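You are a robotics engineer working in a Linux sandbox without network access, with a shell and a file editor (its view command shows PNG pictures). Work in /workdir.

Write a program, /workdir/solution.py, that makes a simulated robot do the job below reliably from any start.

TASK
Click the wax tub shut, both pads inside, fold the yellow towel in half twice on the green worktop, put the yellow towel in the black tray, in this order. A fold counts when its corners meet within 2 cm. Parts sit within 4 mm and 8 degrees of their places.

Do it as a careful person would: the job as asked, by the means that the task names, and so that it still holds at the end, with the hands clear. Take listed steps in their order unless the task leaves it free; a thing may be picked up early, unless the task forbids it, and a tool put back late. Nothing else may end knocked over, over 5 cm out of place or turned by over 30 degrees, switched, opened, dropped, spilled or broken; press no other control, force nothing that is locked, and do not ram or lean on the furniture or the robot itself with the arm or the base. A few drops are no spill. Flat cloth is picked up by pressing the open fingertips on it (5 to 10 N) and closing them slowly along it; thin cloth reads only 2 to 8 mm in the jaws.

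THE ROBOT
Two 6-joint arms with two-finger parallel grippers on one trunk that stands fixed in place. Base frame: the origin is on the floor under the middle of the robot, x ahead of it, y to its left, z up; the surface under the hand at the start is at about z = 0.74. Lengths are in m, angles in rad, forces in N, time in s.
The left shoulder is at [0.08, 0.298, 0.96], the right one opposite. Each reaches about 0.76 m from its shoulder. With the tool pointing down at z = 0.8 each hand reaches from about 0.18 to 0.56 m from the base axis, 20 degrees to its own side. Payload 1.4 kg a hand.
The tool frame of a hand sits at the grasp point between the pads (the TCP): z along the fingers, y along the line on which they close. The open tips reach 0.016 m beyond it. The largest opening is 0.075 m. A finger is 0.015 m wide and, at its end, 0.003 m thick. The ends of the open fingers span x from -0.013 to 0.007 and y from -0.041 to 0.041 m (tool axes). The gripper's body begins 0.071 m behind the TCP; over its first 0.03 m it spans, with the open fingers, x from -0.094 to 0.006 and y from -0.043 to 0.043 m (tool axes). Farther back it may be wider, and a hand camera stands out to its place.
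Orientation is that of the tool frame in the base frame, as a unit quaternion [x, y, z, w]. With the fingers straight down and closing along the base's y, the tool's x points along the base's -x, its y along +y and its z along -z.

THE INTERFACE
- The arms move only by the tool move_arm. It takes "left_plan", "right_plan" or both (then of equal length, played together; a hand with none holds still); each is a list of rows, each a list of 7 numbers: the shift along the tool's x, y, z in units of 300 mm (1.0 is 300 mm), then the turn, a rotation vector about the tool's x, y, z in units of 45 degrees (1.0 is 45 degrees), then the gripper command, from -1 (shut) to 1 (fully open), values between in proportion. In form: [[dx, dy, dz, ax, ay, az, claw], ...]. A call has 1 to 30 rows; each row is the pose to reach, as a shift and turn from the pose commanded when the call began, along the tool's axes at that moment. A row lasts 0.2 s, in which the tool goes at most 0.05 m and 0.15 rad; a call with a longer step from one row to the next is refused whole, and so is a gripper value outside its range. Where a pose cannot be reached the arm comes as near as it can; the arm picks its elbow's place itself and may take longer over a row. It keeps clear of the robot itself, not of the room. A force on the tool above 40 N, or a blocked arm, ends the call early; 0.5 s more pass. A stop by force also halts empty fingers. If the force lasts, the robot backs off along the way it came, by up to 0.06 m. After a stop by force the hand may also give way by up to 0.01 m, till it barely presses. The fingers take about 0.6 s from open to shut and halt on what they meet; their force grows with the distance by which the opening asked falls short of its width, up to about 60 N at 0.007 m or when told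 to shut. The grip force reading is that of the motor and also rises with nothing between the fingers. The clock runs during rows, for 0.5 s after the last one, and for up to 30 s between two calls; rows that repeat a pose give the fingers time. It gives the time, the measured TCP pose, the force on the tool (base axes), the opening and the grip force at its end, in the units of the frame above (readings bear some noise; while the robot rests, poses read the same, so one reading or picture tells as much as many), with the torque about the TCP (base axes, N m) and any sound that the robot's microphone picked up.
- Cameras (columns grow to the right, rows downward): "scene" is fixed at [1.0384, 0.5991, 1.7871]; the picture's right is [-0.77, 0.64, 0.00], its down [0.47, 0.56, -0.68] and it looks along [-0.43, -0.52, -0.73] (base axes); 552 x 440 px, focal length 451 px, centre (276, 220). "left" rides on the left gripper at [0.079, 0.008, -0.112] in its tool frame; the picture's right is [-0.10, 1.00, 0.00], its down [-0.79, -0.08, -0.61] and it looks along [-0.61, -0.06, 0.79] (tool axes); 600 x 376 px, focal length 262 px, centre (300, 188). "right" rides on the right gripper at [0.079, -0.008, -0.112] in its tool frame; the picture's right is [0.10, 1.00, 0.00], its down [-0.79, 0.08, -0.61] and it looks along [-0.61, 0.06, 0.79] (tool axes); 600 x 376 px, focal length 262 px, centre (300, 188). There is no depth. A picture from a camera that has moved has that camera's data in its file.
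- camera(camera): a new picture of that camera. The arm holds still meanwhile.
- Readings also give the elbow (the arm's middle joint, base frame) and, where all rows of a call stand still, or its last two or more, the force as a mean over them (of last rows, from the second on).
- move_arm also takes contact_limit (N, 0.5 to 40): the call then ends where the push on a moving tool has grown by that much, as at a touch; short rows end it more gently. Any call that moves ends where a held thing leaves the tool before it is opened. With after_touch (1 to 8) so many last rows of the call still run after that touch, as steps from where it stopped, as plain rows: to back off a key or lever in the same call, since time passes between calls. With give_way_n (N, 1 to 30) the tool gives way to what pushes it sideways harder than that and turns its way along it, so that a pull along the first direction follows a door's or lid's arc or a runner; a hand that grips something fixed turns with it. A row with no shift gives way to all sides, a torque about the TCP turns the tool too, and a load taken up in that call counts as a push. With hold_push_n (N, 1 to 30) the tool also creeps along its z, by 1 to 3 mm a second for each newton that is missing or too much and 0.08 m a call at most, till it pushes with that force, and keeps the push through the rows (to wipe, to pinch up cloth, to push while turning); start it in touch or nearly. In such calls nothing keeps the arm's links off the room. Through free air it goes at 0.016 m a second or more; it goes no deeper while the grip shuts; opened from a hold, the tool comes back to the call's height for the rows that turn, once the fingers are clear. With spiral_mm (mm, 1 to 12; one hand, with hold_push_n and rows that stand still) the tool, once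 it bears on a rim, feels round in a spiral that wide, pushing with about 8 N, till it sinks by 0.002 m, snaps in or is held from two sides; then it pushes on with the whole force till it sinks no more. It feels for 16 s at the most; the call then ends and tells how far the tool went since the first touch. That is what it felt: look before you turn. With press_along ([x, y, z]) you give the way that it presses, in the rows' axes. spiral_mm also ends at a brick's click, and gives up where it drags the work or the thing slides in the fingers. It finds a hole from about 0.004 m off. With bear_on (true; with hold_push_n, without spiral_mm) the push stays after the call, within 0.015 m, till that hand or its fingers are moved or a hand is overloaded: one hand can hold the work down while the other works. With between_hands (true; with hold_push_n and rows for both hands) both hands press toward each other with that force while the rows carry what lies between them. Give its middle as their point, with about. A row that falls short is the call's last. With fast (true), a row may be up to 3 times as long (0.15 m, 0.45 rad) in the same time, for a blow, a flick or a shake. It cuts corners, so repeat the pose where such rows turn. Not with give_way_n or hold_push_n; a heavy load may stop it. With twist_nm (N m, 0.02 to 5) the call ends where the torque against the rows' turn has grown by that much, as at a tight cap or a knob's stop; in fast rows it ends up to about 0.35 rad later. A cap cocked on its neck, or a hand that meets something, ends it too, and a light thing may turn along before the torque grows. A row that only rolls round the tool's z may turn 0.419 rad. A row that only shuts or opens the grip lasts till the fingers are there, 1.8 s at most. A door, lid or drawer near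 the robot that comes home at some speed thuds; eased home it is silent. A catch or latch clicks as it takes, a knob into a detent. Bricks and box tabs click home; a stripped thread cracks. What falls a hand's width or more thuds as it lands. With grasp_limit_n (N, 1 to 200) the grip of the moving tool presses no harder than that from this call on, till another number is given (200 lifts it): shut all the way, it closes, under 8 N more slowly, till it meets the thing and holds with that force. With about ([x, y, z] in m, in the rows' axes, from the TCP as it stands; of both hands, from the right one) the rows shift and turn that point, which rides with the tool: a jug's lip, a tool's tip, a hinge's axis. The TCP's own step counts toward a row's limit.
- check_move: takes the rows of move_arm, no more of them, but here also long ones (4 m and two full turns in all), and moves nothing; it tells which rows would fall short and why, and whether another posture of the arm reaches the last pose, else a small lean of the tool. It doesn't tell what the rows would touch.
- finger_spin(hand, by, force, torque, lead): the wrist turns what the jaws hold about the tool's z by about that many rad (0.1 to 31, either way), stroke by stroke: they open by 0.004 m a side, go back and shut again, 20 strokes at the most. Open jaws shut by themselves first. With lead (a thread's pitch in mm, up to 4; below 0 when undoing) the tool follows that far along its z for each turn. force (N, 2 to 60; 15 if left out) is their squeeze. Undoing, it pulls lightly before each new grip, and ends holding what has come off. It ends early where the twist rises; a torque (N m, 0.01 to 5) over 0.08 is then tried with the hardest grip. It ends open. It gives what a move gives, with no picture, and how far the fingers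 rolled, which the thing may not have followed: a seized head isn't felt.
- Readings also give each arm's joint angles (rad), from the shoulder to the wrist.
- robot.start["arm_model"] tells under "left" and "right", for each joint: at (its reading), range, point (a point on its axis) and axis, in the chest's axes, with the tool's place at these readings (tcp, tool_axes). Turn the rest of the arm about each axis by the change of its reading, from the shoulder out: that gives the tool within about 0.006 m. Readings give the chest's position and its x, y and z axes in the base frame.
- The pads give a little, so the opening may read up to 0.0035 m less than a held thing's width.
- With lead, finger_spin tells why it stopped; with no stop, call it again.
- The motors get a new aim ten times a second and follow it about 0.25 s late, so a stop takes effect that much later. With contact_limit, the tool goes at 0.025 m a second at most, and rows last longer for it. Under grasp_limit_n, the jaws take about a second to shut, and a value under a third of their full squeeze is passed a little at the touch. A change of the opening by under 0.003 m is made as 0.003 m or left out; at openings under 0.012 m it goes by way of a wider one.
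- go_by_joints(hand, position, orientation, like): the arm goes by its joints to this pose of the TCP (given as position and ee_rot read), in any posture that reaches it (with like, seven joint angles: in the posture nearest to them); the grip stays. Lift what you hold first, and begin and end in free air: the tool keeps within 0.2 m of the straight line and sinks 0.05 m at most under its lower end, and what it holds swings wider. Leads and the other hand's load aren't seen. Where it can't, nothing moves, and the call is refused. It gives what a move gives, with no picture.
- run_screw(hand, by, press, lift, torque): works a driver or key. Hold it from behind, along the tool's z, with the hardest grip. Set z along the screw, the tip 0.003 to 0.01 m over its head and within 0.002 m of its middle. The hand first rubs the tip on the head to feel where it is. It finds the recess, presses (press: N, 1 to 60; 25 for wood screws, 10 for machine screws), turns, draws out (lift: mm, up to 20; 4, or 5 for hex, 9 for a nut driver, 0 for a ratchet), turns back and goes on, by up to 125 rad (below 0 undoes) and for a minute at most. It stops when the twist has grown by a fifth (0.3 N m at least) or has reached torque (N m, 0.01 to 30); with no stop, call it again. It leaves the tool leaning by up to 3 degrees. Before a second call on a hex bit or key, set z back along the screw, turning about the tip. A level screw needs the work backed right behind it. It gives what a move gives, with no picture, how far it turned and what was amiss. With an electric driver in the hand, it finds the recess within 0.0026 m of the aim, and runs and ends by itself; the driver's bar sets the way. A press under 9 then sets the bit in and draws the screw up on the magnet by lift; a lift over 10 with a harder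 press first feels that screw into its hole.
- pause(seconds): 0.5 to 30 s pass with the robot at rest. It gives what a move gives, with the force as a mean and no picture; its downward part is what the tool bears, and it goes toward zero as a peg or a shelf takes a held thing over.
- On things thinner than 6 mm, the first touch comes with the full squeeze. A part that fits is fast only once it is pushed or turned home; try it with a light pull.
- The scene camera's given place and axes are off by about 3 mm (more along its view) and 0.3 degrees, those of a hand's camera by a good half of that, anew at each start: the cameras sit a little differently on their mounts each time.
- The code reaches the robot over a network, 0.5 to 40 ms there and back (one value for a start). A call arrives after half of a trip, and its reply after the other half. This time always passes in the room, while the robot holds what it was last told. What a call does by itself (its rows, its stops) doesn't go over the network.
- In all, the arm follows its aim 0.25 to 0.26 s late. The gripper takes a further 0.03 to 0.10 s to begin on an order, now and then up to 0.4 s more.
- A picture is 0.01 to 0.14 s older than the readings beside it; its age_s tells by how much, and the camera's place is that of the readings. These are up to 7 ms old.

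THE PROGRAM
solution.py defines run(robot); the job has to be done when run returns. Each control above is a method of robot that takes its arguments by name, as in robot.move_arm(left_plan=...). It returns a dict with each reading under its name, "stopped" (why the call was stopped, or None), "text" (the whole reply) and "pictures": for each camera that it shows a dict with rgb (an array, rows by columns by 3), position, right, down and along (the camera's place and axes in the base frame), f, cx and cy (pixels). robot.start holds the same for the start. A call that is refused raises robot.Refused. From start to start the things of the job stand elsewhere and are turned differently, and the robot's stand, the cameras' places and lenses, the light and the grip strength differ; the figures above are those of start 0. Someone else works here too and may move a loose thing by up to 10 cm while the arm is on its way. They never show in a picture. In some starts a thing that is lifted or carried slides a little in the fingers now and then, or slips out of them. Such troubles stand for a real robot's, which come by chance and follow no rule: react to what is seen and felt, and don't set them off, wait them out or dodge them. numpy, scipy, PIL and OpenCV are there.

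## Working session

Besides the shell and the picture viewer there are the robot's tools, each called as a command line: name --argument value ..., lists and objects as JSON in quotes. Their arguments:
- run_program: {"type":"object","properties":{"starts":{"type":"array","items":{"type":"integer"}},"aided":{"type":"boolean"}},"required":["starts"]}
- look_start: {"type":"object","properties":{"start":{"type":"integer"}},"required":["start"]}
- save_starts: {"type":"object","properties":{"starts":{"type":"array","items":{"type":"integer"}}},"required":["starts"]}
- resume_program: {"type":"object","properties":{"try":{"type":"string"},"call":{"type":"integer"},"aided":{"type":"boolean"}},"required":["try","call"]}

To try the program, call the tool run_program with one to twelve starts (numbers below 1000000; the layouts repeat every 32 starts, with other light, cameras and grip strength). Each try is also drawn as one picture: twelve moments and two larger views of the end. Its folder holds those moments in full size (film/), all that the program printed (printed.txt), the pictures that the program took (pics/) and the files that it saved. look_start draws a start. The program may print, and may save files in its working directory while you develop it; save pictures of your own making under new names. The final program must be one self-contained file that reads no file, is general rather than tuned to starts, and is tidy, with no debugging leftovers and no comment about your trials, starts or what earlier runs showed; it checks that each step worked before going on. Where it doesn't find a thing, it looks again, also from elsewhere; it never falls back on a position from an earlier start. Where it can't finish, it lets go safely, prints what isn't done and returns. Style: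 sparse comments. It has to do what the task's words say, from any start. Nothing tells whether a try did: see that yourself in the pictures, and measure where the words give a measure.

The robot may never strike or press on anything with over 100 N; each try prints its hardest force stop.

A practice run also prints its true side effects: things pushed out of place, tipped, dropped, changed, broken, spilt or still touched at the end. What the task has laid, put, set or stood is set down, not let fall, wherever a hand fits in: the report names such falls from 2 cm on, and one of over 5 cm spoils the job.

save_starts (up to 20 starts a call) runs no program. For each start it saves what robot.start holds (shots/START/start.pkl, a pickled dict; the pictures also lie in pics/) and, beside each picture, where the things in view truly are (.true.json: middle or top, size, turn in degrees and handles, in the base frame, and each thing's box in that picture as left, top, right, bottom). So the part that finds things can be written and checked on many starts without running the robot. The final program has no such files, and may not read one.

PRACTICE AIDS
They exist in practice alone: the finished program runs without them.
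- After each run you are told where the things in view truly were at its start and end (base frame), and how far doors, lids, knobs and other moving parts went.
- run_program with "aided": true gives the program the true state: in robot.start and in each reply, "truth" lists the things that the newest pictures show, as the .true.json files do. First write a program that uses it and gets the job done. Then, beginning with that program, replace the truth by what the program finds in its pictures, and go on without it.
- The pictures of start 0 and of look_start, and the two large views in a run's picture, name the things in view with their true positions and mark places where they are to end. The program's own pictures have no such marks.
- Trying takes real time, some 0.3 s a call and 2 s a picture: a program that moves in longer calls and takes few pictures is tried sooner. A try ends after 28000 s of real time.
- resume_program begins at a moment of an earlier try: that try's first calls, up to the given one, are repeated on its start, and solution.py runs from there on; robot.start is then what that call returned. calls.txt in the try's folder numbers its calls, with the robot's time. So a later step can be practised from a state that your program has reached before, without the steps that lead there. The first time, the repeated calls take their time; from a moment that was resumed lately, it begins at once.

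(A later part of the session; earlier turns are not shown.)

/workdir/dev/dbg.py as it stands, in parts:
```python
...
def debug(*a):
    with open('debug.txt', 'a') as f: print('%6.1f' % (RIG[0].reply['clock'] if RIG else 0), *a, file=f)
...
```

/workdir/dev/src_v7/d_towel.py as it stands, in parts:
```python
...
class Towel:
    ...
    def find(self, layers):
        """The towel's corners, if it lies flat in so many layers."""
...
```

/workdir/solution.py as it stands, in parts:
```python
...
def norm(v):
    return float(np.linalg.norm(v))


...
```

```bash
cd /workdir && cat src/b_vision.py
```

```text
def chroma(rgb):
    f = np.log(np.maximum(rgb, 0) + 8.0)
    return np.stack([f[..., 0] - f[..., 1], f[..., 2] - f[..., 1], f[..., 1]], -1)


def is_colour(kind, tone):
    """tone: log red/green, log blue/green and log brightness, each less that of the worktop."""
    r, b, light = tone[..., 0], tone[..., 1], tone[..., 2]
    if kind == "green":
        return (np.abs(r) < 0.16) & (np.abs(b) < 0.14)
    if kind == "pad":
        return (r > 0.64) & (b < 0.05)
    if kind == "towel":
        return (r > 0.22) & (r < 0.64) & (b < -0.15) & (light > -0.7)
    if kind == "lid":
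        return (r > 0.14) & (r < 0.5) & (b > 0.02) & (b < 0.35) & (light > -0.65)
    if kind == "white":
        return is_colour("lid", tone) & (light > 0.15)
    if kind == "tub":
        return (b - r > 0.42) & (b > 0.15)
    return (r > 0.1) & (r < 0.6) & (b > 0.03) & (light < -0.65)


class View:
    """One picture, with its camera's corrected pose."""

    def __init__(self, picture, arm=None, scene_fix=np.zeros(6)):
        self.rgb = picture["rgb"].astype(np.float32)
        self.f, self.centre = picture["f"], np.array([picture["cx"], picture["cy"]]) - 0.5
        self.arm = arm
        p = np.array(picture["position"], float)
        R = Rotation.from_matrix(np.c_[picture["right"], picture["down"], picture["along"]]).as_matrix()
        if arm:
            hand_p, hand_R, _ = arm.chain(arm.motor)
            self.q, p, R = arm.q, hand_R.T @ (p - hand_p) - TIP, hand_R.T @ R
        self.mount = (p, R)
        self.aim(scene_fix)
        tone = chroma(cv2.GaussianBlur(self.rgb, (0, 0), 0.8))
        greenish = tone[(tone[..., 0] < -0.08) & (tone[..., 1] < -0.05) & (tone[..., 2] > 3.9)]
        self.green = np.median(greenish, 0) if len(greenish) > 300 else np.array([-0.3, -0.2, 4.8])
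        self.tone = tone - self.green

    def aim(self, scene_fix):
        p, R = self.mount
        if self.arm:
            hand_p, hand_R, _ = self.arm.fk(self.q)
            self.p, self.R = hand_p + hand_R @ p, hand_R @ R
        else:
            self.p, self.R = p + scene_fix[:3], rot(scene_fix[3:]) @ R

    def pixel(self, points):
        d = (np.asarray(points) - self.p) @ self.R
        return self.centre + self.f * d[..., :2] / np.maximum(d[..., 2:], 1e-3)

    def ray(self, pixels):
        d = (np.asarray(pixels, float) - self.centre) / self.f
        return np.concatenate([d, np.ones_like(d[..., :1])], -1) @ self.R.T

    def place(self, pixels, z):
        d = self.ray(pixels)
        return self.p + d * (z - self.p[2]) / np.minimum(d[..., 2:], -1e-3)

    def mask(self, kind):
        return is_colour(kind, self.tone).astype(np.uint8)

    def bare(self, shape):
        """The share of a shape in the picture that shows only worktop or towel."""
        tone = self.tone[shape > 0]
        return np.mean(is_colour("green", tone) | is_colour("towel", tone)) if len(tone) > 30 else 0.0

    def towel_mask(self):
        """Yellow patches within the arms' range; wood is redder and darker."""
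        mask = cv2.morphologyEx(self.mask("towel"), cv2.MORPH_OPEN, np.ones((3, 3), np.uint8))
        count, labels, stats, middles = cv2.connectedComponentsWithStats(mask)
        keep = np.zeros(count, np.uint8)
        for i in range(1, count):
            if stats[i, cv2.CC_STAT_AREA] > 200:
                x, y, _ = self.place(middles[i], TABLE)
                r, b, light = np.median(self.tone[labels == i], 0)
                keep[i] = 0.1 < x < 0.8 and abs(y) < 0.65 and b < -0.27 and light > -0.25 and r < 0.58
        return keep[labels]

    def edges(self, pixels, normals, reach, accept):
        """The strongest colour step along each normal whose two sides pass accept(inner, outer)."""
        t = np.arange(-reach - 3, reach + 3.01, 0.5)
        side = np.c_[-normals[:, 1], normals[:, 0]]
        profile = 0
        for k in (-1, 0, 1):
            uv = (pixels[:, None] + t[None, :, None] * normals[:, None] + k * side[:, None]).astype(np.float32)
            profile = profile + cv2.remap(self.rgb, uv[..., 0], uv[..., 1], cv2.INTER_LINEAR,
                                          borderMode=cv2.BORDER_REPLICATE) / 3
        m = np.arange(6, len(t) - 6)
        inner = (profile[:, m - 3] + profile[:, m - 4] + profile[:, m - 5]) / 3
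        outer = (profile[:, m + 3] + profile[:, m + 4] + profile[:, m + 5]) / 3
        size = np.linalg.norm(outer - inner, axis=2) + 1e-6
        change = (outer - inner) / size[..., None]
        strength = ((profile[:, m + 1] - profile[:, m - 1]) * change).sum(2)
        strength *= accept(chroma(inner) - self.green, chroma(outer) - self.green)
        i, k = np.arange(len(pixels)), strength.argmax(1)
        around = profile[i[:, None], m[k][:, None] + np.arange(-4, 5)] - inner[i, k][:, None]
        share = np.clip((around * change[i, k][:, None]).sum(2) / size[i, k][:, None], 0, 1)
        found = pixels + (t[m[k]] + 0.5 * (4.5 - share.sum(1)))[:, None] * normals
        inside = np.all((found > 3) & (found < np.array(self.rgb.shape[1::-1]) - 4), axis=1)
        return found, (strength[i, k] > 2) & inside

    def border(self, mask, accept, reach=2):
        """Sub-pixel points on a mask's outline, and their outward normals."""
        lines = [c[:, 0] for c in cv2.findContours(mask, cv2.RETR_EXTERNAL, cv2.CHAIN_APPROX_NONE)[0]]
        if not lines:
            return np.zeros((0, 2)), np.zeros((0, 2))
        along = np.vstack([np.roll(c, -3, 0) - np.roll(c, 3, 0) for c in lines]).astype(float)
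        normals = np.c_[-along[:, 1], along[:, 0]] / np.maximum(np.linalg.norm(along, axis=1), 1e-6)[:, None]
        found, good = self.edges(np.vstack(lines).astype(float), normals, reach, accept)
        return found[good], normals[good]

    def outline(self, mask, inside, z):
        """Places at height z where a mask's patches meet the bare worktop, and their outward normals."""
        found, normals = self.border(mask, lambda a, b: inside(a) & is_colour("green", b))
        u, v = np.clip((found + 6 * normals).round().astype(int), 0, np.array(mask.shape[::-1]) - 1).T
        bare = is_colour("green", self.tone[v, u])
        found, normals = found[bare], normals[bare]
        places = self.place(found, z)
        out = np.cross(self.place(found + np.c_[-normals[:, 1], normals[:, 0]], z) - places, UP)
        out *= np.sign((out * (self.place(found + normals, z) - places)).sum(1))[:, None]
        return places, out / np.maximum(np.linalg.norm(out, axis=1), 1e-9)[:, None]

    def towel_border(self, z=CLOTH):
        return self.outline(self.towel_mask(), lambda tone: is_colour("towel", tone), z)


def fit_line(points, normal, scale):
    """Robust line n . p = d through points, starting from a normal."""
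    d = np.median(points @ normal)
    for width in (4, 3, 2, 1, 1):
        weight = 1 / (1 + ((points @ normal - d) / (scale * width)) ** 2) ** 2
        middle = np.average(points, 0, weight)
        spread = ((points - middle) * weight[:, None]).T @ (points - middle)
        best = np.linalg.eigh(spread[:2, :2])[1][:, 0]
        normal = at(best * np.sign(best @ normal[:2]), 0)
        d = middle @ normal
    return normal, d


def find_corner(border, guess, normals, span=0.07, slack=0.025):
    """The corner near guess whose two edges face along normals; also the edges' true normals."""
    places, out = border
    for _ in range(2):
        lines = []
        for n, other in (normals, normals[::-1]):
            offset = places - guess
            near = (out @ n > 0.85) & (np.abs(offset @ n) < slack) & (offset @ other < slack) & (offset @ other > -span)
            if near.sum() < 6 or np.ptp(places[near] @ other) < 0.012:
                return None
            lines.append(fit_line(places[near], n, 0.001))
        normals = [line[0] for line in lines]
        if abs(normals[0] @ normals[1]) > 0.5:
            return None
        guess = at(np.linalg.solve(np.array(normals)[:, :2], [line[1] for line in lines]), places[0, 2])
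        slack = 0.008
    return guess, normals


def edge_line(border, point, normal, half=0.06, slack=0.03):
    """The stretch of outline near a point that faces along normal: its point abreast of that one, and its normal."""
    places, out = border
    along = np.cross(UP, normal)
    for slack in (slack, 0.006):
        offset = places - point
        near = (out @ normal > 0.85) & (np.abs(offset @ normal) < slack) & (np.abs(offset @ along) < half)
        if near.sum() < 10 or np.ptp(places[near] @ along) < 0.015:
            return None
        found, d = fit_line(places[near], normal, 0.001)
        point = point + normal * (d - point @ found) / (normal @ found)
    return point, found


def rounded_edge(view, point, normal, radius, half, slack):
    """The outermost place, abreast of a point, of a rounded edge of the towel; its outline is where sight grazes it."""
    found = edge_line(view.towel_border(TABLE + radius), at(point, TABLE + radius), normal, half, slack)
    if not found:
        return None
    sight = view.p - found[0]
    return found[0] - normal * radius * (np.hypot(sight @ normal, sight[2]) / sight[2] - 1)


def towel_corners(view, z=CLOTH):
    """Near left, near right, far right and far left corner."""
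    border = view.towel_border(z)
    places = border[0]
    places = places[(places[:, 0] > 0.1) & (places[:, 0] < 1.0) & (np.abs(places[:, 1]) < 0.7)]
    if len(places) < 60:
        return None
    middle, size, angle = cv2.minAreaRect((places[:, :2] * 1000).astype(np.float32))
    box = np.c_[cv2.boxPoints((middle, size, angle)) / 1000, np.full(4, z)]
    yaw = (np.radians(angle) + np.pi / 4) % (np.pi / 2) - np.pi / 4
    ahead, left = way(yaw), way(yaw + np.pi / 2)
    corners = []
    for a, b in ((-ahead, left), (-ahead, -left), (ahead, -left), (ahead, left)):
        guess = box[np.argmax(box @ (a + b))]
        found = find_corner(border, guess, [a, b], span=0.12)
        corners.append(found[0] if found else guess)
    return np.array(corners)


def towel_axes(corners):
    left = unit(at(corners[0] + corners[3] - corners[1] - corners[2], 0))
    return np.cross(left, UP), left


def worktop_edge(view):
    """The x of the worktop's near edge."""
    labels, stats = cv2.connectedComponentsWithStats(cv2.erode(view.mask("green"), np.ones((3, 3), np.uint8)))[1:3]
    v, u = np.nonzero(labels == 1 + np.argmax(stats[1:, cv2.CC_STAT_AREA]))
    return np.percentile(view.place(np.c_[u, v], TABLE)[:, 0], 0.3) - 0.005


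def gaps(kind, foot, frame, origin, rays):
    """By how much each ray misses a round thing; zero on its silhouette."""
    o, d = (origin - foot) @ frame, rays @ frame
    slope = d[..., :2] / np.minimum(d[..., 2:], -1e-3)
    nearest = o[2] - (slope @ o[:2]) / np.maximum((slope ** 2).sum(-1), 1e-9)
    return np.min([np.linalg.norm(o[:2] + slope * (np.clip(nearest, low, high) - o[2])[..., None], axis=-1) - radius
                   for radius, low, high in SHAPES[kind]], axis=0)


def silhouette(view, kind, foot, frame=np.eye(3)):
    mask = np.zeros(view.rgb.shape[:2], np.uint8)
    ring = np.array([way(a) for a in np.linspace(0, 2 * np.pi, 48)])
    for radius, low, high in SHAPES[kind]:
        points = foot + np.vstack([ring * radius + UP * low, ring * radius + UP * high]) @ frame.T
        if np.all((points - view.p) @ view.R[:, 2] > 0.03):
            cv2.fillConvexPoly(mask, cv2.convexHull((view.pixel(points) * 16).astype(np.int32)), 1, shift=4)
    return mask


def fit_round(view, kind, foot, frame=np.eye(3), height=1e-4, reach=8, close=False):
    """Fits a round thing's foot, whose height may be off by so much. Returns it and the share of its outline seen."""
    def accept(inner, outer):
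        if kind == "mouth":
            return (outer[..., 1] - outer[..., 0] > 0.4) & (inner[..., 1] - inner[..., 0] < outer[..., 1] - outer[..., 0] - 0.15)
        ground = is_colour("green", outer) | is_colour("towel", outer)
        if kind == "tub" and not close:
            return ground & ~is_colour("green", inner) & ~is_colour("towel", inner) & ~is_colour("pad", inner)
        if kind != "tub" and close:
            ground = (~is_colour(kind, outer) | (outer[..., 2] < inner[..., 2] - 0.2)) & ~is_colour("dark", outer)
        return ground & is_colour(kind, inner)

    guess, share = foot, 0.0
    for reach in (reach, reach // 2, 2):
        mask = silhouette(view, kind, foot, frame)
        rays = view.ray(view.border(mask, accept, reach)[0])
        if len(rays) < 12:
            return foot, 0.0
        pixel = norm(foot - view.p) / view.f

        def misfit(x):
            return np.r_[gaps(kind, x, frame, view.p, rays) / pixel, (x - guess) @ frame[:, 2] / height]

        fit = least_squares(misfit, foot, loss=robust(len(rays), reach / 4), x_scale=1e-3)
        foot = fit.x
        share = (np.abs(fit.fun[:-1]) < 1.2).sum() / (3.2 * np.sqrt(mask.sum()))
    return foot, share


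def robust(count, scale):
    """Cauchy loss on the first count residuals, squares on the rest."""
    def loss(z):
        k = np.where(np.arange(len(z)) < count, 1 / scale ** 2, 1e-9)
        return np.array([np.log1p(k * z) / k, 1 / (1 + k * z), -k / (1 + k * z) ** 2])
    return loss


def find_round(view, kind, level=TABLE):
    """The feet of all such things that stand in plain view, the clearest first."""
    mask = cv2.morphologyEx(view.mask("white" if kind == "lid" else kind), cv2.MORPH_OPEN, np.ones((2, 2), np.uint8))
    if kind == "tub":
        mask = cv2.morphologyEx(mask, cv2.MORPH_CLOSE, np.ones((5, 5), np.uint8))
    stats, middles = cv2.connectedComponentsWithStats(mask)[2:]
    found = []
    for i in 1 + np.flatnonzero(stats[1:, cv2.CC_STAT_AREA] > 15):
        foot = at(view.place(middles[i], level + 0.6 * SHAPES[kind][0][2]), level)
        if not (0.1 < foot[0] < 0.85 and -0.2 < foot[1] < 0.8):
            continue
        area = silhouette(view, kind, foot).sum()
        if (0.06 if kind == "tub" else 0.25) * area < stats[i, cv2.CC_STAT_AREA] < 2.3 * area:
            foot, share = fit_round(view, kind, foot, reach=int(np.clip(0.35 * np.sqrt(area), 4, 24)))
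            found.append((share, foot))
    feet = []
    for share, foot in sorted(found, key=lambda item: -item[0]):
        if share > 0.35 and all(norm(foot - other) > 0.035 for other in feet):
            feet.append(foot)
    return feet


def filling(view, tub):
    """The height of the topmost pad's face in the open tub (0 without one), and how well a level pad fits the view."""
    v, u = np.nonzero(silhouette(view, "mouth", tub))
    orange = view.mask("pad")[v, u] > 0
    fits = [(1 - orange.mean(), 0.0)]
    for z in np.arange(0.037, 0.071, 0.002):
        places = view.place(np.c_[u, v], tub[2] + z)[:, :2] - tub[:2]
        for shift in [np.zeros(2)] + [0.0017 * way(a)[:2] for a in np.arange(8) * np.pi / 4]:
            fits.append((np.mean((np.linalg.norm(places - shift, axis=1) < 0.0228) == orange), z))
    return max(fits)[::-1]


def calibrate(rig, views, corners):
    """Fits the arms' joint offsets and the scene camera's pose so that all views agree. Returns each arm's agreeing sightings."""
    spread = np.array([0.007, 0.007, 0.009, 0.06, 0.03, 0.03, 0.0025, 0.0025, 0.0025])
    marks = [("corner", corner) for corner in corners]
    marks += [(kind, foot) for kind in KINDS for foot in find_round(views[0], kind)]
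    prior = np.r_[spread, spread, [0.004] * 3, [0.006] * 3, np.full(2 * len(marks), 0.1)]
    upright = np.array([0.0, 0.25, 1.6, 1.3, 1.57, 0.0])

    def apply(x):
        for arm, part in zip(rig.arms, (x[:9], x[9:18])):
            arm.offsets = part[:6]
            arm.shift = part[6:] + arm.chain(upright)[0] - arm.chain(upright + part[:6])[0]
        rig.scene_fix = x[18:24]
        for view in views:
            view.aim(rig.scene_fix)
        return np.array([place for _, place in marks]) + np.c_[x[24:].reshape(-1, 2), np.zeros(len(marks))]

    def misfit(x):
        places = apply(x)
        return np.concatenate([(view.pixel(places[i]) - pixel) * weight for view, i, pixel, weight in seen] + [x / prior])

    x = np.zeros(len(prior))
    for slack in (0.06, 0.02, 0.012):
        places, seen = apply(x), []
        ahead, left = unit(places[3] - places[0]), unit(places[0] - places[1])
        for view in views:
            border = view.towel_border()
            for i, normals in enumerate(([-ahead, left], [-ahead, -left], [ahead, -left], [ahead, left])):
                found = find_corner(border, places[i], normals, 0.06 + slack, slack)
                if found:
                    blur = np.hypot(0.5, 0.002 * view.f / norm(found[0] - view.p))
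                    seen.append((view, i, view.pixel(found[0]), 1 / blur))
            for kind in KINDS if slack < 0.05 else ():
                for foot in find_round(view, kind):
                    seen += [(view, i, view.pixel(foot), 1.5) for i in range(4, len(marks))
                             if marks[i][0] == kind and norm(foot - places[i]) < slack]
        x = least_squares(misfit, x, loss=robust(2 * len(seen), slack * 150), x_scale=prior, max_nfev=15).x
    errors = np.linalg.norm(misfit(x)[:2 * len(seen)].reshape(-1, 2), axis=1)
    return [int(sum(view.arm is arm and error < 2.5 for (view, *_), error in zip(seen, errors))) for arm in rig.arms]


def peaks(values, width, count=3):
    """The places where values crowd, the densest first."""
    found = []
    while len(values) > 5 and len(found) < count:
        near = np.exp(-((values[:, None] - values) / width) ** 2)
        found.append(np.average(values, weights=near[near.sum(1).argmax()]))
        values = values[np.abs(values - found[-1]) > 3 * width]
    return found


def find_tray(view):
    """The middle and the turn of the dark square that lies on the worktop; part of it may be hidden."""
    mask = cv2.morphologyEx(view.mask("dark"), cv2.MORPH_OPEN, np.ones((3, 3), np.uint8))
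    if view.arm:
        # The hand's own fingers are as dark.
        height, width = mask.shape
        cv2.fillConvexPoly(mask, np.int32([[0, 1], [0.3, 0.35], [0.7, 0.35], [1, 1]] * np.array([width, height])), 0)
    places, out = view.outline(mask, lambda tone: tone[..., 2] < -0.5, TABLE)
    # On the sides that face away from the camera the outline is the rim's.
    sight = view.p - places
    places = places + sight * (TRAY_RIM / sight[:, 2] * ((sight * out).sum(1) < 0))[:, None]
    near = np.flatnonzero((places[:, 0] > 0.1) & (places[:, 0] < 0.85) & (places[:, 1] > -0.85) & (places[:, 1] < 0.1))
    near, options = near[::1 + len(near) // 500], []
    for turn in np.radians(np.arange(-44, 45)):
        axes = np.array([way(turn), way(turn + np.pi / 2)])
        spots, faces = places[near] @ axes.T, out[near] @ axes.T
        guesses = np.where(np.abs(faces) > 0.85, spots - np.sign(faces) * TRAY / 2, np.inf)
        for middle in product(*(peaks(column[np.isfinite(column)], 0.006) for column in guesses.T)):
            fits = np.exp(-((guesses - middle) / 0.006) ** 2) * (np.abs(spots - middle)[:, ::-1] < TRAY / 2)
            if min(np.ptp(spots[fits[:, k] > 0.5, 1 - k]) if fits[:, k].max() > 0.5 else 0 for k in (0, 1)) > 0.08:
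                options.append((fits.sum(0).prod(), at(middle @ axes, TABLE), turn))
    trays = [(middle, turn) for _, middle, turn in sorted(options, key=lambda option: -option[0])[:20] if middle[0] > 0.25]
    return next((tray for tray in trays if shows_tray(view, tray)), None)


def shows_tray(view, tray):
    """Whether the view bears out that the tray lies there: no worktop shows within it."""
    middle, turn = tray
    rim = np.array([middle + UP * 0.02 + way(turn + a) * TRAY * 0.62 for a in np.radians([45, 135, 225, 315])])
    inside = cv2.fillConvexPoly(np.zeros(view.rgb.shape[:2], np.uint8), view.pixel(rim).clip(-1e4, 1e4).astype(np.int32), 1) > 0
    return inside.any() and view.mask("green")[inside].mean() < 0.04


def beside(tray, p):
    """How far a place lies to the left of the tray."""
    middle, turn = tray
    return (p - middle) @ way(turn + np.pi / 2) - TRAY / 2


def towel_extent(view, tray):
    """How far the towel reaches from the tray's middle: its least and greatest place, ahead and to the left."""
    middle, turn = tray
    v, u = np.nonzero(view.towel_mask())
    places = (view.place(np.c_[u, v], TABLE + 0.025) - middle) @ np.array([way(turn), way(turn + np.pi / 2)]).T
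    places = places[np.abs(places).max(1) < TRAY + 0.05]
    return np.percentile(places, [1, 99], axis=0) if len(places) > 300 else np.full((2, 2), np.inf)
```

```bash
cd /workdir && cmp solution.py dev/final_v7.py && echo same; ls runs/135_start1036; cat > dev/spread.py <<'EOF'
import sys,re,numpy as np
for line in sys.stdin:
    m=re.match(r'(\d+) (\[\[.*\]\])',line.strip())
    if m:
        C=np.array(eval(m[2]))*1000
        d=lambda X:max(np.linalg.norm(p-q) for p in X for q in X)
        print(m[1],'%.1f (3D %.1f)'%(d(C[:,:2]),d(C)),(C-C[3])[:3].round().tolist())
EOF
```

```text
same
calls.txt
film
film.png
pics
printed.txt
solution.py
```

run_program --starts '[1048,1049,1050,1051,1052,1053,1054,1055,1056,1057,1058,1059]'

```text
start 1048: the program ran to its end; ended at 255 s after 247 calls; force stops 0; side effects: none; picture: runs/137_start1048/film.png
truly, at the start (base frame, m): wax tub middle [0.499, 0.211, 0.772], turned -107.0 degrees; wax pad middle [0.4, 0.306, 0.748], turned -57.0 degrees; wax pad middle [0.279, 0.285, 0.748], turned 52.0 degrees; tub lid middle [0.35, 0.464, 0.747], turned 10.0 degrees; yellow towel middle [0.448, -0.032, 0.744], its own corners [[0.251, 0.113, 0.744], [0.293, -0.227, 0.743], [0.647, -0.186, 0.745], [0.601, 0.167, 0.744]], 98% lying open; green worktop top [0.552, -0.05, 0.74], turned -90.0 degrees; black tray top [0.41, -0.4, 0.744], turned -90.0 degrees
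truly, at the end (base frame, m): wax tub middle [0.498, 0.21, 0.772], turned -107.0 degrees; tub lid middle [0.498, 0.21, 0.799], turned 6.0 degrees; yellow towel middle [0.415, -0.395, 0.756], its own corners [[0.492, -0.302, 0.752], [0.488, -0.296, 0.755], [0.492, -0.307, 0.765], [0.495, -0.303, 0.747]], 26% lying open; green worktop top [0.552, -0.05, 0.74], turned -90.0 degrees; black tray top [0.41, -0.4, 0.744], turned -90.0 degrees; black tray middle [0.41, -0.4, 0.76], turned -90.0 degrees

start 1049: the program ran to its end; ended at 272 s after 263 calls; force stops 0; side effects: none; picture: runs/137_start1049/film.png
truly, at the start (base frame, m): wax tub middle [0.28, 0.436, 0.772], turned 178.0 degrees; wax pad middle [0.26, 0.353, 0.748], turned -156.0 degrees; wax pad middle [0.464, 0.279, 0.748], turned 74.0 degrees; tub lid middle [0.328, 0.258, 0.747], turned -83.0 degrees; yellow towel middle [0.516, -0.026, 0.744], its own corners [[0.319, 0.12, 0.744], [0.36, -0.22, 0.743], [0.715, -0.181, 0.745], [0.67, 0.172, 0.744]], 97% lying open; green worktop top [0.552, -0.05, 0.74], turned -90.0 degrees; black tray top [0.41, -0.4, 0.744], turned -90.0 degrees
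truly, at the end (base frame, m): wax tub middle [0.279, 0.436, 0.772], turned 178.0 degrees; tub lid middle [0.279, 0.436, 0.799], turned -48.0 degrees; yellow towel middle [0.417, -0.4, 0.756], its own corners [[0.501, -0.313, 0.753], [0.501, -0.309, 0.758], [0.504, -0.321, 0.765], [0.501, -0.312, 0.747]], 25% lying open; green worktop top [0.552, -0.05, 0.74], turned -90.0 degrees; black tray top [0.41, -0.4, 0.744], turned -90.0 degrees; black tray middle [0.41, -0.4, 0.76], turned -90.0 degrees

start 1050: the program ran to its end; ended at 261 s after 220 calls; force stops 0; side effects: none; picture: runs/137_start1050/film.png
truly, at the start (base frame, m): wax tub middle [0.566, 0.531, 0.772], turned 18.0 degrees; wax pad middle [0.428, 0.481, 0.748], turned -167.0 degrees; wax pad middle [0.462, 0.326, 0.748], turned 41.0 degrees; tub lid middle [0.33, 0.576, 0.747], turned -132.0 degrees; yellow towel middle [0.452, 0.058, 0.744], its own corners [[0.254, 0.202, 0.744], [0.298, -0.138, 0.743], [0.652, -0.095, 0.745], [0.604, 0.258, 0.744]], 98% lying open; green worktop top [0.552, 0.05, 0.74], turned -90.0 degrees; black tray top [0.41, -0.3, 0.744], turned -90.0 degrees; black tray middle [0.41, -0.3, 0.76], turned -90.0 degrees
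truly, at the end (base frame, m): wax tub middle [0.568, 0.531, 0.772], turned 20.0 degrees; tub lid middle [0.568, 0.531, 0.799], turned -153.0 degrees; yellow towel middle [0.41, -0.297, 0.756], its own corners [[0.491, -0.205, 0.752], [0.485, -0.198, 0.758], [0.491, -0.211, 0.764], [0.492, -0.207, 0.747]], 26% lying open; green worktop top [0.552, 0.05, 0.74], turned -90.0 degrees; black tray top [0.41, -0.3, 0.744], turned -90.0 degrees; black tray middle [0.41, -0.3, 0.76], turned -90.0 degrees

start 1051: the program ran to its end; ended at 324 s after 268 calls; force stops 0; side effects: none; picture: runs/137_start1051/film.png
truly, at the start (base frame, m): wax tub middle [0.435, 0.223, 0.772], turned -26.0 degrees; wax pad middle [0.321, 0.062, 0.748], turned -19.0 degrees; wax pad middle [0.578, 0.117, 0.748], turned -74.0 degrees; tub lid middle [0.398, 0.321, 0.747], turned 70.0 degrees; yellow towel middle [0.509, -0.138, 0.744], its own corners [[0.297, -0.015, 0.744], [0.376, -0.349, 0.743], [0.724, -0.269, 0.745], [0.639, 0.076, 0.744]], 98% lying open; green worktop top [0.552, -0.15, 0.74], turned -90.0 degrees; black tray top [0.41, -0.5, 0.744], turned -90.0 degrees; black tray middle [0.41, -0.5, 0.76], turned -90.0 degrees
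truly, at the end (base frame, m): wax tub middle [0.435, 0.224, 0.772], turned -26.0 degrees; tub lid middle [0.435, 0.224, 0.799], turned 35.0 degrees; yellow towel middle [0.415, -0.506, 0.756], its own corners [[0.487, -0.409, 0.752], [0.484, -0.404, 0.757], [0.491, -0.418, 0.765], [0.492, -0.41, 0.747]], 26% lying open; green worktop top [0.552, -0.15, 0.74], turned -90.0 degrees; black tray top [0.41, -0.5, 0.744], turned -90.0 degrees; black tray middle [0.41, -0.5, 0.76], turned -90.0 degrees

start 1052: the program ran to its end; ended at 273 s after 228 calls; force stops 0; side effects: none; picture: runs/137_start1052/film.png
truly, at the start (base frame, m): wax tub middle [0.417, 0.42, 0.772], turned 35.0 degrees; wax pad middle [0.484, 0.191, 0.748], turned 110.0 degrees; wax pad middle [0.418, 0.279, 0.748], turned -163.0 degrees; tub lid middle [0.345, 0.186, 0.747], turned -46.0 degrees; yellow towel middle [0.435, -0.071, 0.744], its own corners [[0.223, 0.053, 0.744], [0.301, -0.281, 0.743], [0.649, -0.204, 0.745], [0.566, 0.142, 0.744]], 98% lying open; green worktop top [0.552, -0.1, 0.74], turned -90.0 degrees; black tray top [0.41, -0.45, 0.744], turned -90.0 degrees; black tray middle [0.41, -0.45, 0.76], turned -90.0 degrees
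truly, at the end (base frame, m): wax tub middle [0.416, 0.42, 0.772], turned 35.0 degrees; tub lid middle [0.416, 0.42, 0.799], turned -5.0 degrees; yellow towel middle [0.419, -0.447, 0.756], its own corners [[0.492, -0.351, 0.752], [0.494, -0.348, 0.757], [0.494, -0.36, 0.766], [0.494, -0.352, 0.747]], 26% lying open; green worktop top [0.552, -0.1, 0.74], turned -90.0 degrees; black tray top [0.41, -0.45, 0.744], turned -90.0 degrees; black tray middle [0.41, -0.45, 0.76], turned -90.0 degrees

start 1053: the program ran to its end; ended at 269 s after 257 calls; force stops 0; side effects: none; picture: runs/137_start1053/film.png
truly, at the start (base frame, m): wax tub middle [0.272, 0.275, 0.772], turned 92.0 degrees; wax pad middle [0.361, 0.343, 0.748], turned -69.0 degrees; wax pad middle [0.405, 0.44, 0.748], turned 161.0 degrees; tub lid middle [0.303, 0.457, 0.747], turned -2.0 degrees; yellow towel middle [0.467, 0.083, 0.744], its own corners [[0.27, 0.229, 0.744], [0.311, -0.111, 0.743], [0.666, -0.072, 0.745], [0.621, 0.281, 0.744]], 98% lying open; green worktop top [0.502, 0.05, 0.74], turned -90.0 degrees; black tray top [0.36, -0.3, 0.744], turned -90.0 degrees; black tray middle [0.36, -0.3, 0.76], turned -90.0 degrees
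truly, at the end (base frame, m): wax tub middle [0.27, 0.276, 0.772], turned 91.0 degrees; tub lid middle [0.27, 0.276, 0.799], turned -42.0 degrees; yellow towel middle [0.361, -0.29, 0.756], its own corners [[0.433, -0.195, 0.752], [0.437, -0.192, 0.757], [0.441, -0.204, 0.763], [0.439, -0.199, 0.748]], 26% lying open; green worktop top [0.502, 0.05, 0.74], turned -90.0 degrees; black tray top [0.36, -0.3, 0.744], turned -90.0 degrees; black tray middle [0.36, -0.3, 0.76], turned -90.0 degrees

start 1054: the program ran to its end; ended at 292 s after 242 calls; force stops 0; side effects: none; picture: runs/137_start1054/film.png
truly, at the start (base frame, m): wax tub middle [0.39, 0.443, 0.772], turned 144.0 degrees; wax pad middle [0.443, 0.243, 0.748], turned -154.0 degrees; wax pad middle [0.509, 0.465, 0.748], turned -168.0 degrees; tub lid middle [0.354, 0.268, 0.747], turned 89.0 degrees; yellow towel middle [0.463, 0.004, 0.744], its own corners [[0.264, 0.147, 0.744], [0.31, -0.193, 0.743], [0.664, -0.148, 0.745], [0.614, 0.204, 0.744]], 98% lying open; green worktop top [0.552, 0.0, 0.74], turned -90.0 degrees; black tray top [0.41, -0.35, 0.744], turned -90.0 degrees; black tray middle [0.41, -0.35, 0.76], turned -90.0 degrees
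truly, at the end (base frame, m): wax tub middle [0.388, 0.445, 0.772], turned 145.0 degrees; tub lid middle [0.388, 0.445, 0.799], turned 120.0 degrees; yellow towel middle [0.413, -0.361, 0.756], its own corners [[0.483, -0.265, 0.753], [0.483, -0.257, 0.758], [0.491, -0.272, 0.764], [0.486, -0.264, 0.747]], 26% lying open; green worktop top [0.552, 0.0, 0.74], turned -90.0 degrees; black tray top [0.41, -0.35, 0.744], turned -90.0 degrees; black tray middle [0.41, -0.35, 0.76], turned -90.0 degrees

start 1055: the program ran to its end; ended at 322 s after 276 calls; force stops 0; side effects: none; picture: runs/137_start1055/film.png
truly, at the start (base frame, m): wax tub middle [0.368, 0.225, 0.772], turned -10.0 degrees; wax pad middle [0.62, 0.329, 0.748], turned -20.0 degrees; wax pad middle [0.517, 0.229, 0.748], turned 91.0 degrees; tub lid middle [0.566, 0.424, 0.747], turned 30.0 degrees; yellow towel middle [0.558, -0.002, 0.744], its own corners [[0.361, 0.144, 0.744], [0.402, -0.197, 0.743], [0.757, -0.157, 0.745], [0.711, 0.196, 0.744]], 98% lying open; green worktop top [0.652, -0.05, 0.74], turned -90.0 degrees; black tray top [0.51, -0.4, 0.744], turned -90.0 degrees; black tray middle [0.51, -0.4, 0.76], turned -90.0 degrees
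truly, at the end (base frame, m): wax tub middle [0.37, 0.224, 0.772], turned -12.0 degrees; tub lid middle [0.37, 0.224, 0.799], turned 3.0 degrees; yellow towel middle [0.515, -0.399, 0.756], its own corners [[0.59, -0.31, 0.75], [0.594, -0.303, 0.748], [0.597, -0.31, 0.765], [0.595, -0.316, 0.747]], 26% lying open; green worktop top [0.652, -0.05, 0.74], turned -90.0 degrees; black tray top [0.51, -0.4, 0.744], turned -90.0 degrees; black tray middle [0.51, -0.4, 0.76], turned -90.0 degrees

start 1056: the program ran to its end; ended at 287 s after 239 calls; force stops 0; side effects: none; picture: runs/137_start1056/film.png
truly, at the start (base frame, m): wax tub middle [0.521, 0.421, 0.772], turned -122.0 degrees; wax pad middle [0.546, 0.19, 0.748], turned -23.0 degrees; wax pad middle [0.328, 0.356, 0.748], turned 1.0 degrees; tub lid middle [0.442, 0.222, 0.747], turned 128.0 degrees; yellow towel middle [0.498, -0.047, 0.744], its own corners [[0.304, 0.104, 0.744], [0.338, -0.238, 0.743], [0.693, -0.206, 0.745], [0.656, 0.147, 0.744]], 97% lying open; green worktop top [0.602, -0.05, 0.74], turned -90.0 degrees; black tray top [0.46, -0.4, 0.744], turned -90.0 degrees
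truly, at the end (base frame, m): wax tub middle [0.52, 0.422, 0.772], turned -123.0 degrees; tub lid middle [0.52, 0.422, 0.799], turned 55.0 degrees; yellow towel middle [0.465, -0.394, 0.756], its own corners [[0.546, -0.3, 0.753], [0.537, -0.295, 0.757], [0.54, -0.308, 0.766], [0.547, -0.304, 0.748]], 26% lying open; green worktop top [0.602, -0.05, 0.74], turned -90.0 degrees; black tray top [0.46, -0.4, 0.744], turned -90.0 degrees; black tray middle [0.46, -0.4, 0.76], turned -90.0 degrees

start 1057: the program ran to its end; ended at 269 s after 231 calls; force stops 0; side effects: none; picture: runs/137_start1057/film.png
truly, at the start (base frame, m): wax tub middle [0.474, 0.49, 0.772], turned -164.0 degrees; wax pad middle [0.36, 0.364, 0.748], turned -97.0 degrees; wax pad middle [0.516, 0.244, 0.748], turned 112.0 degrees; tub lid middle [0.497, 0.383, 0.747], turned -170.0 degrees; yellow towel middle [0.548, 0.026, 0.744], its own corners [[0.344, 0.162, 0.744], [0.402, -0.176, 0.743], [0.754, -0.119, 0.745], [0.692, 0.231, 0.744]], 98% lying open; green worktop top [0.652, 0.0, 0.74], turned -90.0 degrees; black tray top [0.51, -0.35, 0.744], turned -90.0 degrees
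truly, at the end (base frame, m): wax tub middle [0.471, 0.49, 0.772], turned -164.0 degrees; tub lid middle [0.471, 0.49, 0.799], turned -132.0 degrees; yellow towel middle [0.511, -0.345, 0.756], its own corners [[0.583, -0.246, 0.753], [0.577, -0.241, 0.757], [0.582, -0.255, 0.765], [0.584, -0.248, 0.748]], 26% lying open; green worktop top [0.652, 0.0, 0.74], turned -90.0 degrees; black tray top [0.51, -0.35, 0.744], turned -90.0 degrees; black tray middle [0.51, -0.35, 0.76], turned -90.0 degrees

start 1058: the program ran to its end; ended at 290 s after 258 calls; force stops 0; side effects: none; picture: runs/137_start1058/film.png
truly, at the start (base frame, m): wax tub middle [0.426, 0.425, 0.772], turned 135.0 degrees; wax pad middle [0.539, 0.415, 0.748], turned 43.0 degrees; wax pad middle [0.638, 0.208, 0.748], turned -52.0 degrees; tub lid middle [0.418, 0.275, 0.747], turned 55.0 degrees; yellow towel middle [0.516, -0.048, 0.744], its own corners [[0.322, 0.102, 0.744], [0.357, -0.24, 0.743], [0.712, -0.206, 0.745], [0.673, 0.147, 0.744]], 98% lying open; green worktop top [0.602, -0.05, 0.74], turned -90.0 degrees; black tray top [0.46, -0.4, 0.744], turned -90.0 degrees
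truly, at the end (base frame, m): wax tub middle [0.356, 0.392, 0.772], turned 133.0 degrees; tub lid middle [0.356, 0.392, 0.799], turned 77.0 degrees; yellow towel middle [0.459, -0.395, 0.756], its own corners [[0.533, -0.298, 0.752], [0.532, -0.296, 0.758], [0.536, -0.306, 0.765], [0.535, -0.3, 0.747]], 26% lying open; green worktop top [0.602, -0.05, 0.74], turned -90.0 degrees; black tray top [0.46, -0.4, 0.744], turned -90.0 degrees; black tray middle [0.46, -0.4, 0.76], turned -90.0 degrees

start 1059: the program ran to its end; ended at 325 s after 270 calls; force stops 0; side effects: none; picture: runs/137_start1059/film.png
truly, at the start (base frame, m): wax tub middle [0.405, 0.176, 0.772], turned 116.0 degrees; wax pad middle [0.29, 0.117, 0.748], turned -167.0 degrees; wax pad middle [0.628, 0.195, 0.748], turned -116.0 degrees; tub lid middle [0.517, 0.326, 0.747], turned -112.0 degrees; yellow towel middle [0.489, -0.134, 0.744], its own corners [[0.281, -0.003, 0.744], [0.348, -0.34, 0.743], [0.699, -0.273, 0.745], [0.627, 0.075, 0.744]], 98% lying open; green worktop top [0.602, -0.15, 0.74], turned -90.0 degrees; black tray top [0.46, -0.5, 0.744], turned -90.0 degrees; red tray middle [0.36, 0.76, 0.753], turned -90.0 degrees
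truly, at the end (base frame, m): wax tub middle [0.403, 0.176, 0.772], turned 115.0 degrees; tub lid middle [0.403, 0.176, 0.799], turned -96.0 degrees; yellow towel middle [0.464, -0.51, 0.756], its own corners [[0.548, -0.421, 0.752], [0.543, -0.413, 0.755], [0.549, -0.43, 0.766], [0.549, -0.423, 0.747]], 26% lying open; green worktop top [0.602, -0.15, 0.74], turned -90.0 degrees; black tray top [0.46, -0.5, 0.744], turned -90.0 degrees; black tray middle [0.46, -0.5, 0.76], turned -90.0 degrees
```

```bash
cd /workdir && cat > dev/t32.py <<'EOF'
import sys,glob,re,numpy as np
np.set_printoptions(precision=1,suppress=True,linewidth=250)
num=lambda s: np.array(s.split(),float)
R=[];N=[]
for d in sorted(sum([glob.glob('/workdir/runs/%s_*'%a) for a in sys.argv[1].split(',')],[])):
    try: T=open(d+'/debug.txt').read()
    except: continue
    if 'TOWEL FOLD1' not in T or 'TOWEL STOWED' not in T: continue
    t=T[T.find('MARK first'):T.find('MARK second')]
    g=lambda tag,t=T: np.array(eval(re.findall(r'TOWEL %s (\[\[.*\]\])'%tag,t)[-1]),float)
    F,F2,S,L=g('FOLD1'),g('FOLD2'),g('STOWED'),g('lift',t)
    m=re.findall(r'lift \| l tip \[(.*?)\].* w (\S+) g (\S+) \| r tip \[(.*?)\].* w (\S+) g (\S+)',t)[-1]
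    mx=lambda X: max(np.linalg.norm(p-q) for p in X for q in X)
    R.append([L[0,2]-num(m[0])[2],L[1,2]-num(m[3])[2],float(m[1]),float(m[4]),F[0,2]-740,F[1,2]-740,*(F2[:3,2]-F2[3,2]),*(S[:3,2]-S[3,2]),*(S[2]-S[3])[:2],*(S[2]-S[1])[:2],mx(F2[:,:2]),mx(F2),mx(S[:,:2]),mx(S)]); N.append(d[14:])
R=np.array(R); names='Az Bz wl wr zA1 zB1 zA2 zB2 zC2 zAs zBs zCs CDx CDy CBx CBy m2 M2 mS MS'.split()
print(' '*13,' '.join('%4s'%n for n in names))
for i in np.argsort(R[:,11]): print(N[i].ljust(13),' '.join('%4.0f'%x if not n.startswith('w') else '%4.1f'%x for n,x in zip(names,R[i])))
print('mean'.ljust(13),' '.join('%4.1f'%x for x in R.mean(0))); print('sd'.ljust(13),' '.join('%4.1f'%x for x in R.std(0)))
for k in (8,11): print(('corr '+names[k]).ljust(13),' '.join('%4.0f'%(100*x) for x in np.corrcoef(R.T)[k]))
EOF
python3 dev/t32.py 12?,13?
```

```text
                Az   Bz   wl   wr  zA1  zB1  zA2  zB2  zC2  zAs  zBs  zCs  CDx  CDy  CBx  CBy   m2   M2   mS   MS
126_start452     2   -4  4.8  2.6   17   18    6    4   17    4    3   13   -2   -9    9  -13   16   18   20   20
120_start400     7    0  3.6  2.5   10   17    5    5   18    5    5   16    4   -3    5  -15   12   18   16   19
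125_start413     9    1  4.8  3.2   11   13    5    9   17    6    9   16    7  -10    6  -11    5   17   15   20
120_start405    -6   12  5.0  2.5   17   11    6   11   16    4    9   16   -2  -30    9   -9   11   17   30   34
126_start450    -2   -3  4.0  5.0   17   22    6   11   17    5   10   16    4  -10    7  -14    9   19   16   19
126_start448    -0    2  3.8  4.2   15   13    5   11   17    5   10   16    3  -14    5  -14   11   17   15   21
125_start429     5   -2  2.9  2.9    9   19    5    8   19    6    6   16   11  -15    9  -13   10   20   20   25
120_start411     0   -1  3.9  4.3   14   16    3    9   16    3    9   16   -2   -5    3  -12    9   18   12   17
134_start493    -1   -3  4.6  4.0   16   18    6    6   18    5    6   16    7   -1    6  -13   10   18   14   17
125_start431     2   -2  3.6  2.8    8   17    5    7   18    5    7   17    1   -6    8  -13   14   19   15   18
125_start415    -0    2  3.8  3.5   17   21    5    5   17    5    7   17    3   -9    7  -13   11   18   15   19
125_start435    -2   -1  3.9  5.1   19   17    6   10   17    6    9   17   -1   -6    5  -14   12   19   15   18
125_start430    -6   -1  4.5  3.5   17   13    5   11   17    5   10   17   -1   -6    4  -12    8   18   13   18
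125_start414    -1   -0  4.1  3.5   14   14    5   11   17    5   11   17    1   -7    4  -12    9   18   13   18
125_start433     3    2  3.5  3.8    9   18    5   10   18    5   10   17    0   -4    4  -11    6   18   12   17
120_start409     6    2  4.0  3.7    8   16    5   10   18    5   10   17   -3   -9    5  -18   12   20   19   20
126_start451     8    0  3.9  3.5   10   21    5   10   18    5   10   17   -3   -7    6  -14   11   21   15   19
126_start447    -4    2  3.8  3.5   16   13    5   10   17    6   11   17    3   -4    4  -15   10   18   16   18
126_start444     1   -2  3.8  3.8   13   21    6   12   21    6    9   17    0   -9    6  -13   12   24   14   19
125_start432     6   -2  3.9  5.0    9   21    5    9   20    5   10   17    1   -5    4  -13   10   21   14   18
126_start453    -4    2  4.7  4.7   17   16    5    9   17    5   10   17   -1   -3    5  -12   11   18   13   17
126_start461    -3    2  4.2  3.8    9   18    6   14   23    6    9   17    0   -8    5  -14   13   25   15   19
120_start408     6    0  4.0  3.6   14   17    6   12   18    6   12   17   -4  -13    7  -11    9   20   14   22
120_start401     5    1  3.3  3.5    9   21    5   11   19    5   11   17   13  -25   12  -24   10   20   28   33
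136_start1046   -4   -1  3.9  3.5   12   20    4    6   23    4    5   17   -5    5    5  -10   19   27   18   19
134_start479    -4    2  4.4  3.9   16   16    6    9   19    5   10   17   -4   -5    3  -14   11   22   14   18
134_start499    -1    2  3.9  3.7   18   17    5   11   18    5   11   17   -1   -4   -1   -7   10   20    7   17
134_start495    -3    0  3.5  4.8   19   12    4   11   16    6   12   17   -4   -4    6  -11   16   19   13   18
120_start404    -2   -2  5.5  3.1   18   19    5    8   20    5   11   18   11  -21    6  -23   13   22   24   30
120_start403    -5    0  3.8  2.8   15   19    5    5   19    5    8   18    2   -5    5  -14    9   20   15   19
120_start406    -2   -1  3.9  2.6   18   18    6   10   19    5   10   18    1   -6    4  -14   11   21   15   19
122_start404    -3   -4  3.9  2.7   15   14    5   11   20    5   10   18    2   -6    2  -13   10   21   13   19
134_start506     4   17  3.4  2.6    8   12    5    9   18    5   10   18    0   -5    0  -14   13   21   14   19
134_start477     5   -3  2.9  3.6    9   15    5    6   20    5    5   18    3    0    0  -12   11   21   12   18
134_start476     3   -1  3.4  2.6    9   17    5   10   21    5   10   18   -2   -4    1  -11    9   23   11   19
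126_start446    -1   -0  4.0  3.5   14   17    5   10   20    5    9   18    5   -7    2  -13    9   21   13   20
125_start428    -5   -1  4.1  3.6   18   18    4    7   18    6    9   18   -2   -4    4  -14   19   22   15   19
120_start410     3   16  3.1  2.6    8    9    5   10   17    5   11   18    2  -16    0  -19   16   23   19   24
126_start445     9    0  3.6  2.9   11   19    5   11   20    5   11   18    6  -14    6  -14   12   23   15   24
125_start434    -7   15  4.9  2.5   15   10    5   11   17    6   12   18    3   -8    8  -14    9   18   16   20
134_start484    -4   -3  3.8  3.4   12   18    6    6   20    6    7   18   -4   -6    5  -13   11   22   14   19
126_start474    -3    4  3.0  3.6   22   17    5    9   18    6   10   18   -3   -1    5  -13   17   21   15   18
136_start1043    8   -2  3.6  2.3   12   21    5    5   21    5    7   18    2   -3    4  -13   11   22   14   18
134_start481    12    0  3.8  4.1   12   18    6    7   18    5    8   18   -2   -3    5   -9    9   20   10   18
134_start497    -0   -0  4.0  3.4   15   20    4    4   20    4    6   19    5   -8    6  -14   12   22   15   21
134_start494     2   -0  3.8  3.5    8   19    5    8   21    5    9   19   -4   -4    0  -11   15   26   11   20
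125_start412     0   -2  4.0  2.6   15   16    5   10   21    5    9   19    5  -17    3  -13    8   22   18   26
134_start480     6    3  4.2  3.5   10   18    5    7   21    5    9   19    3   -6    4  -14   10   22   15   20
136_start1047   -1    3  3.4  2.7   14   20    5    3   22    5    7   20    4   -6    4  -16   13   23   16   21
120_start407     7   -2  3.3  3.3    9   15    5    9   20    5   10   20    2  -10    3  -16   11   23   16   22
126_start449     3   -2  3.2  2.6    9   17    6   11   20    6   11   22    2  -21    4  -12   18   27   21   30
mean           1.0  0.9  3.9  3.4 13.3 16.9  5.1  8.8 18.8  5.1  9.0 17.5  1.3 -8.0  4.7 -13.4 11.5 20.7 15.4 20.5
sd             4.7  4.6  0.5  0.7  3.7  3.0  0.6  2.4  1.8  0.6  2.0  1.3  4.0  6.3  2.5  2.9  2.9  2.5  4.0  3.8
corr zC2        14  -29  -21  -25  -38   49    5  -17  100    3  -24   51   10   12  -24   -9   18   81   -3    8
corr zCs         7    7  -35  -26  -22    4   -7   -3   51   21   27  100    6   -6  -41  -11   18   63   -6   22
```

```bash
cd /workdir && grep -h "AGAIN" runs/1[0-3]?_*/debug.txt | sed 's/^ *[0-9.]* //' | sort | uniq -c | sort -rn; ls -d runs/1[0-3]?_* | wc -l; grep -l "towel has slipped\|layer has slipped" runs/*/debug.txt | tail -20; cat runs/1[0-3]?_*/printed.txt | sort | uniq -c | sort -rn | head
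```

```text
     58 AGAIN the jaws hold too few layers
     18 AGAIN the pad needs another grip
      9 AGAIN the pad is out of reach
      9 AGAIN the pad has moved
      5 AGAIN the pad has slipped
      4 AGAIN the lid has slipped
      3 AGAIN the lid is out of reach
      2 AGAIN the tub isn't where it was seen
      2 AGAIN the towel has slipped
      2 AGAIN the lid needs another grip
      1 AGAIN the tub keeps moving
      1 AGAIN the lid doesn't snap on
243
runs/030_start1/debug.txt
runs/031_start12/debug.txt
runs/033_start9/debug.txt
runs/058_start161/debug.txt
runs/058_start166/debug.txt
runs/105_start310/debug.txt
runs/119_start402/debug.txt
     31 tub done
      2 Not done: shutting the tub on both pads, the first fold, the second fold, laying the towel in the tray (a place is out of reach).
      2 Not done: shutting the tub on both pads, the first fold, the second fold, laying the towel in the tray (a pad is stuck in the tub's mouth).
      2     None 0.094 [418.3 237.  930.3] [([0.495, 0.213, 0.811], 3)]
      2     None 0.089 [416.8 236.9 930.3] [([0.493, 0.212, 0.811], 3)]
      1 shut again 42.9 0.0055 7.2 0.0031 24.3 None
      1 shut 60 44.8 0.0055 6.7 0.0031 24.6 None
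      1 shut 42.0 0.0055 6.8 0.0031 24.7 None
      1 shut 200 43.8 0.0055 7.1 0.0031 23.3 None
      1 Traceback (most recent call last):
```

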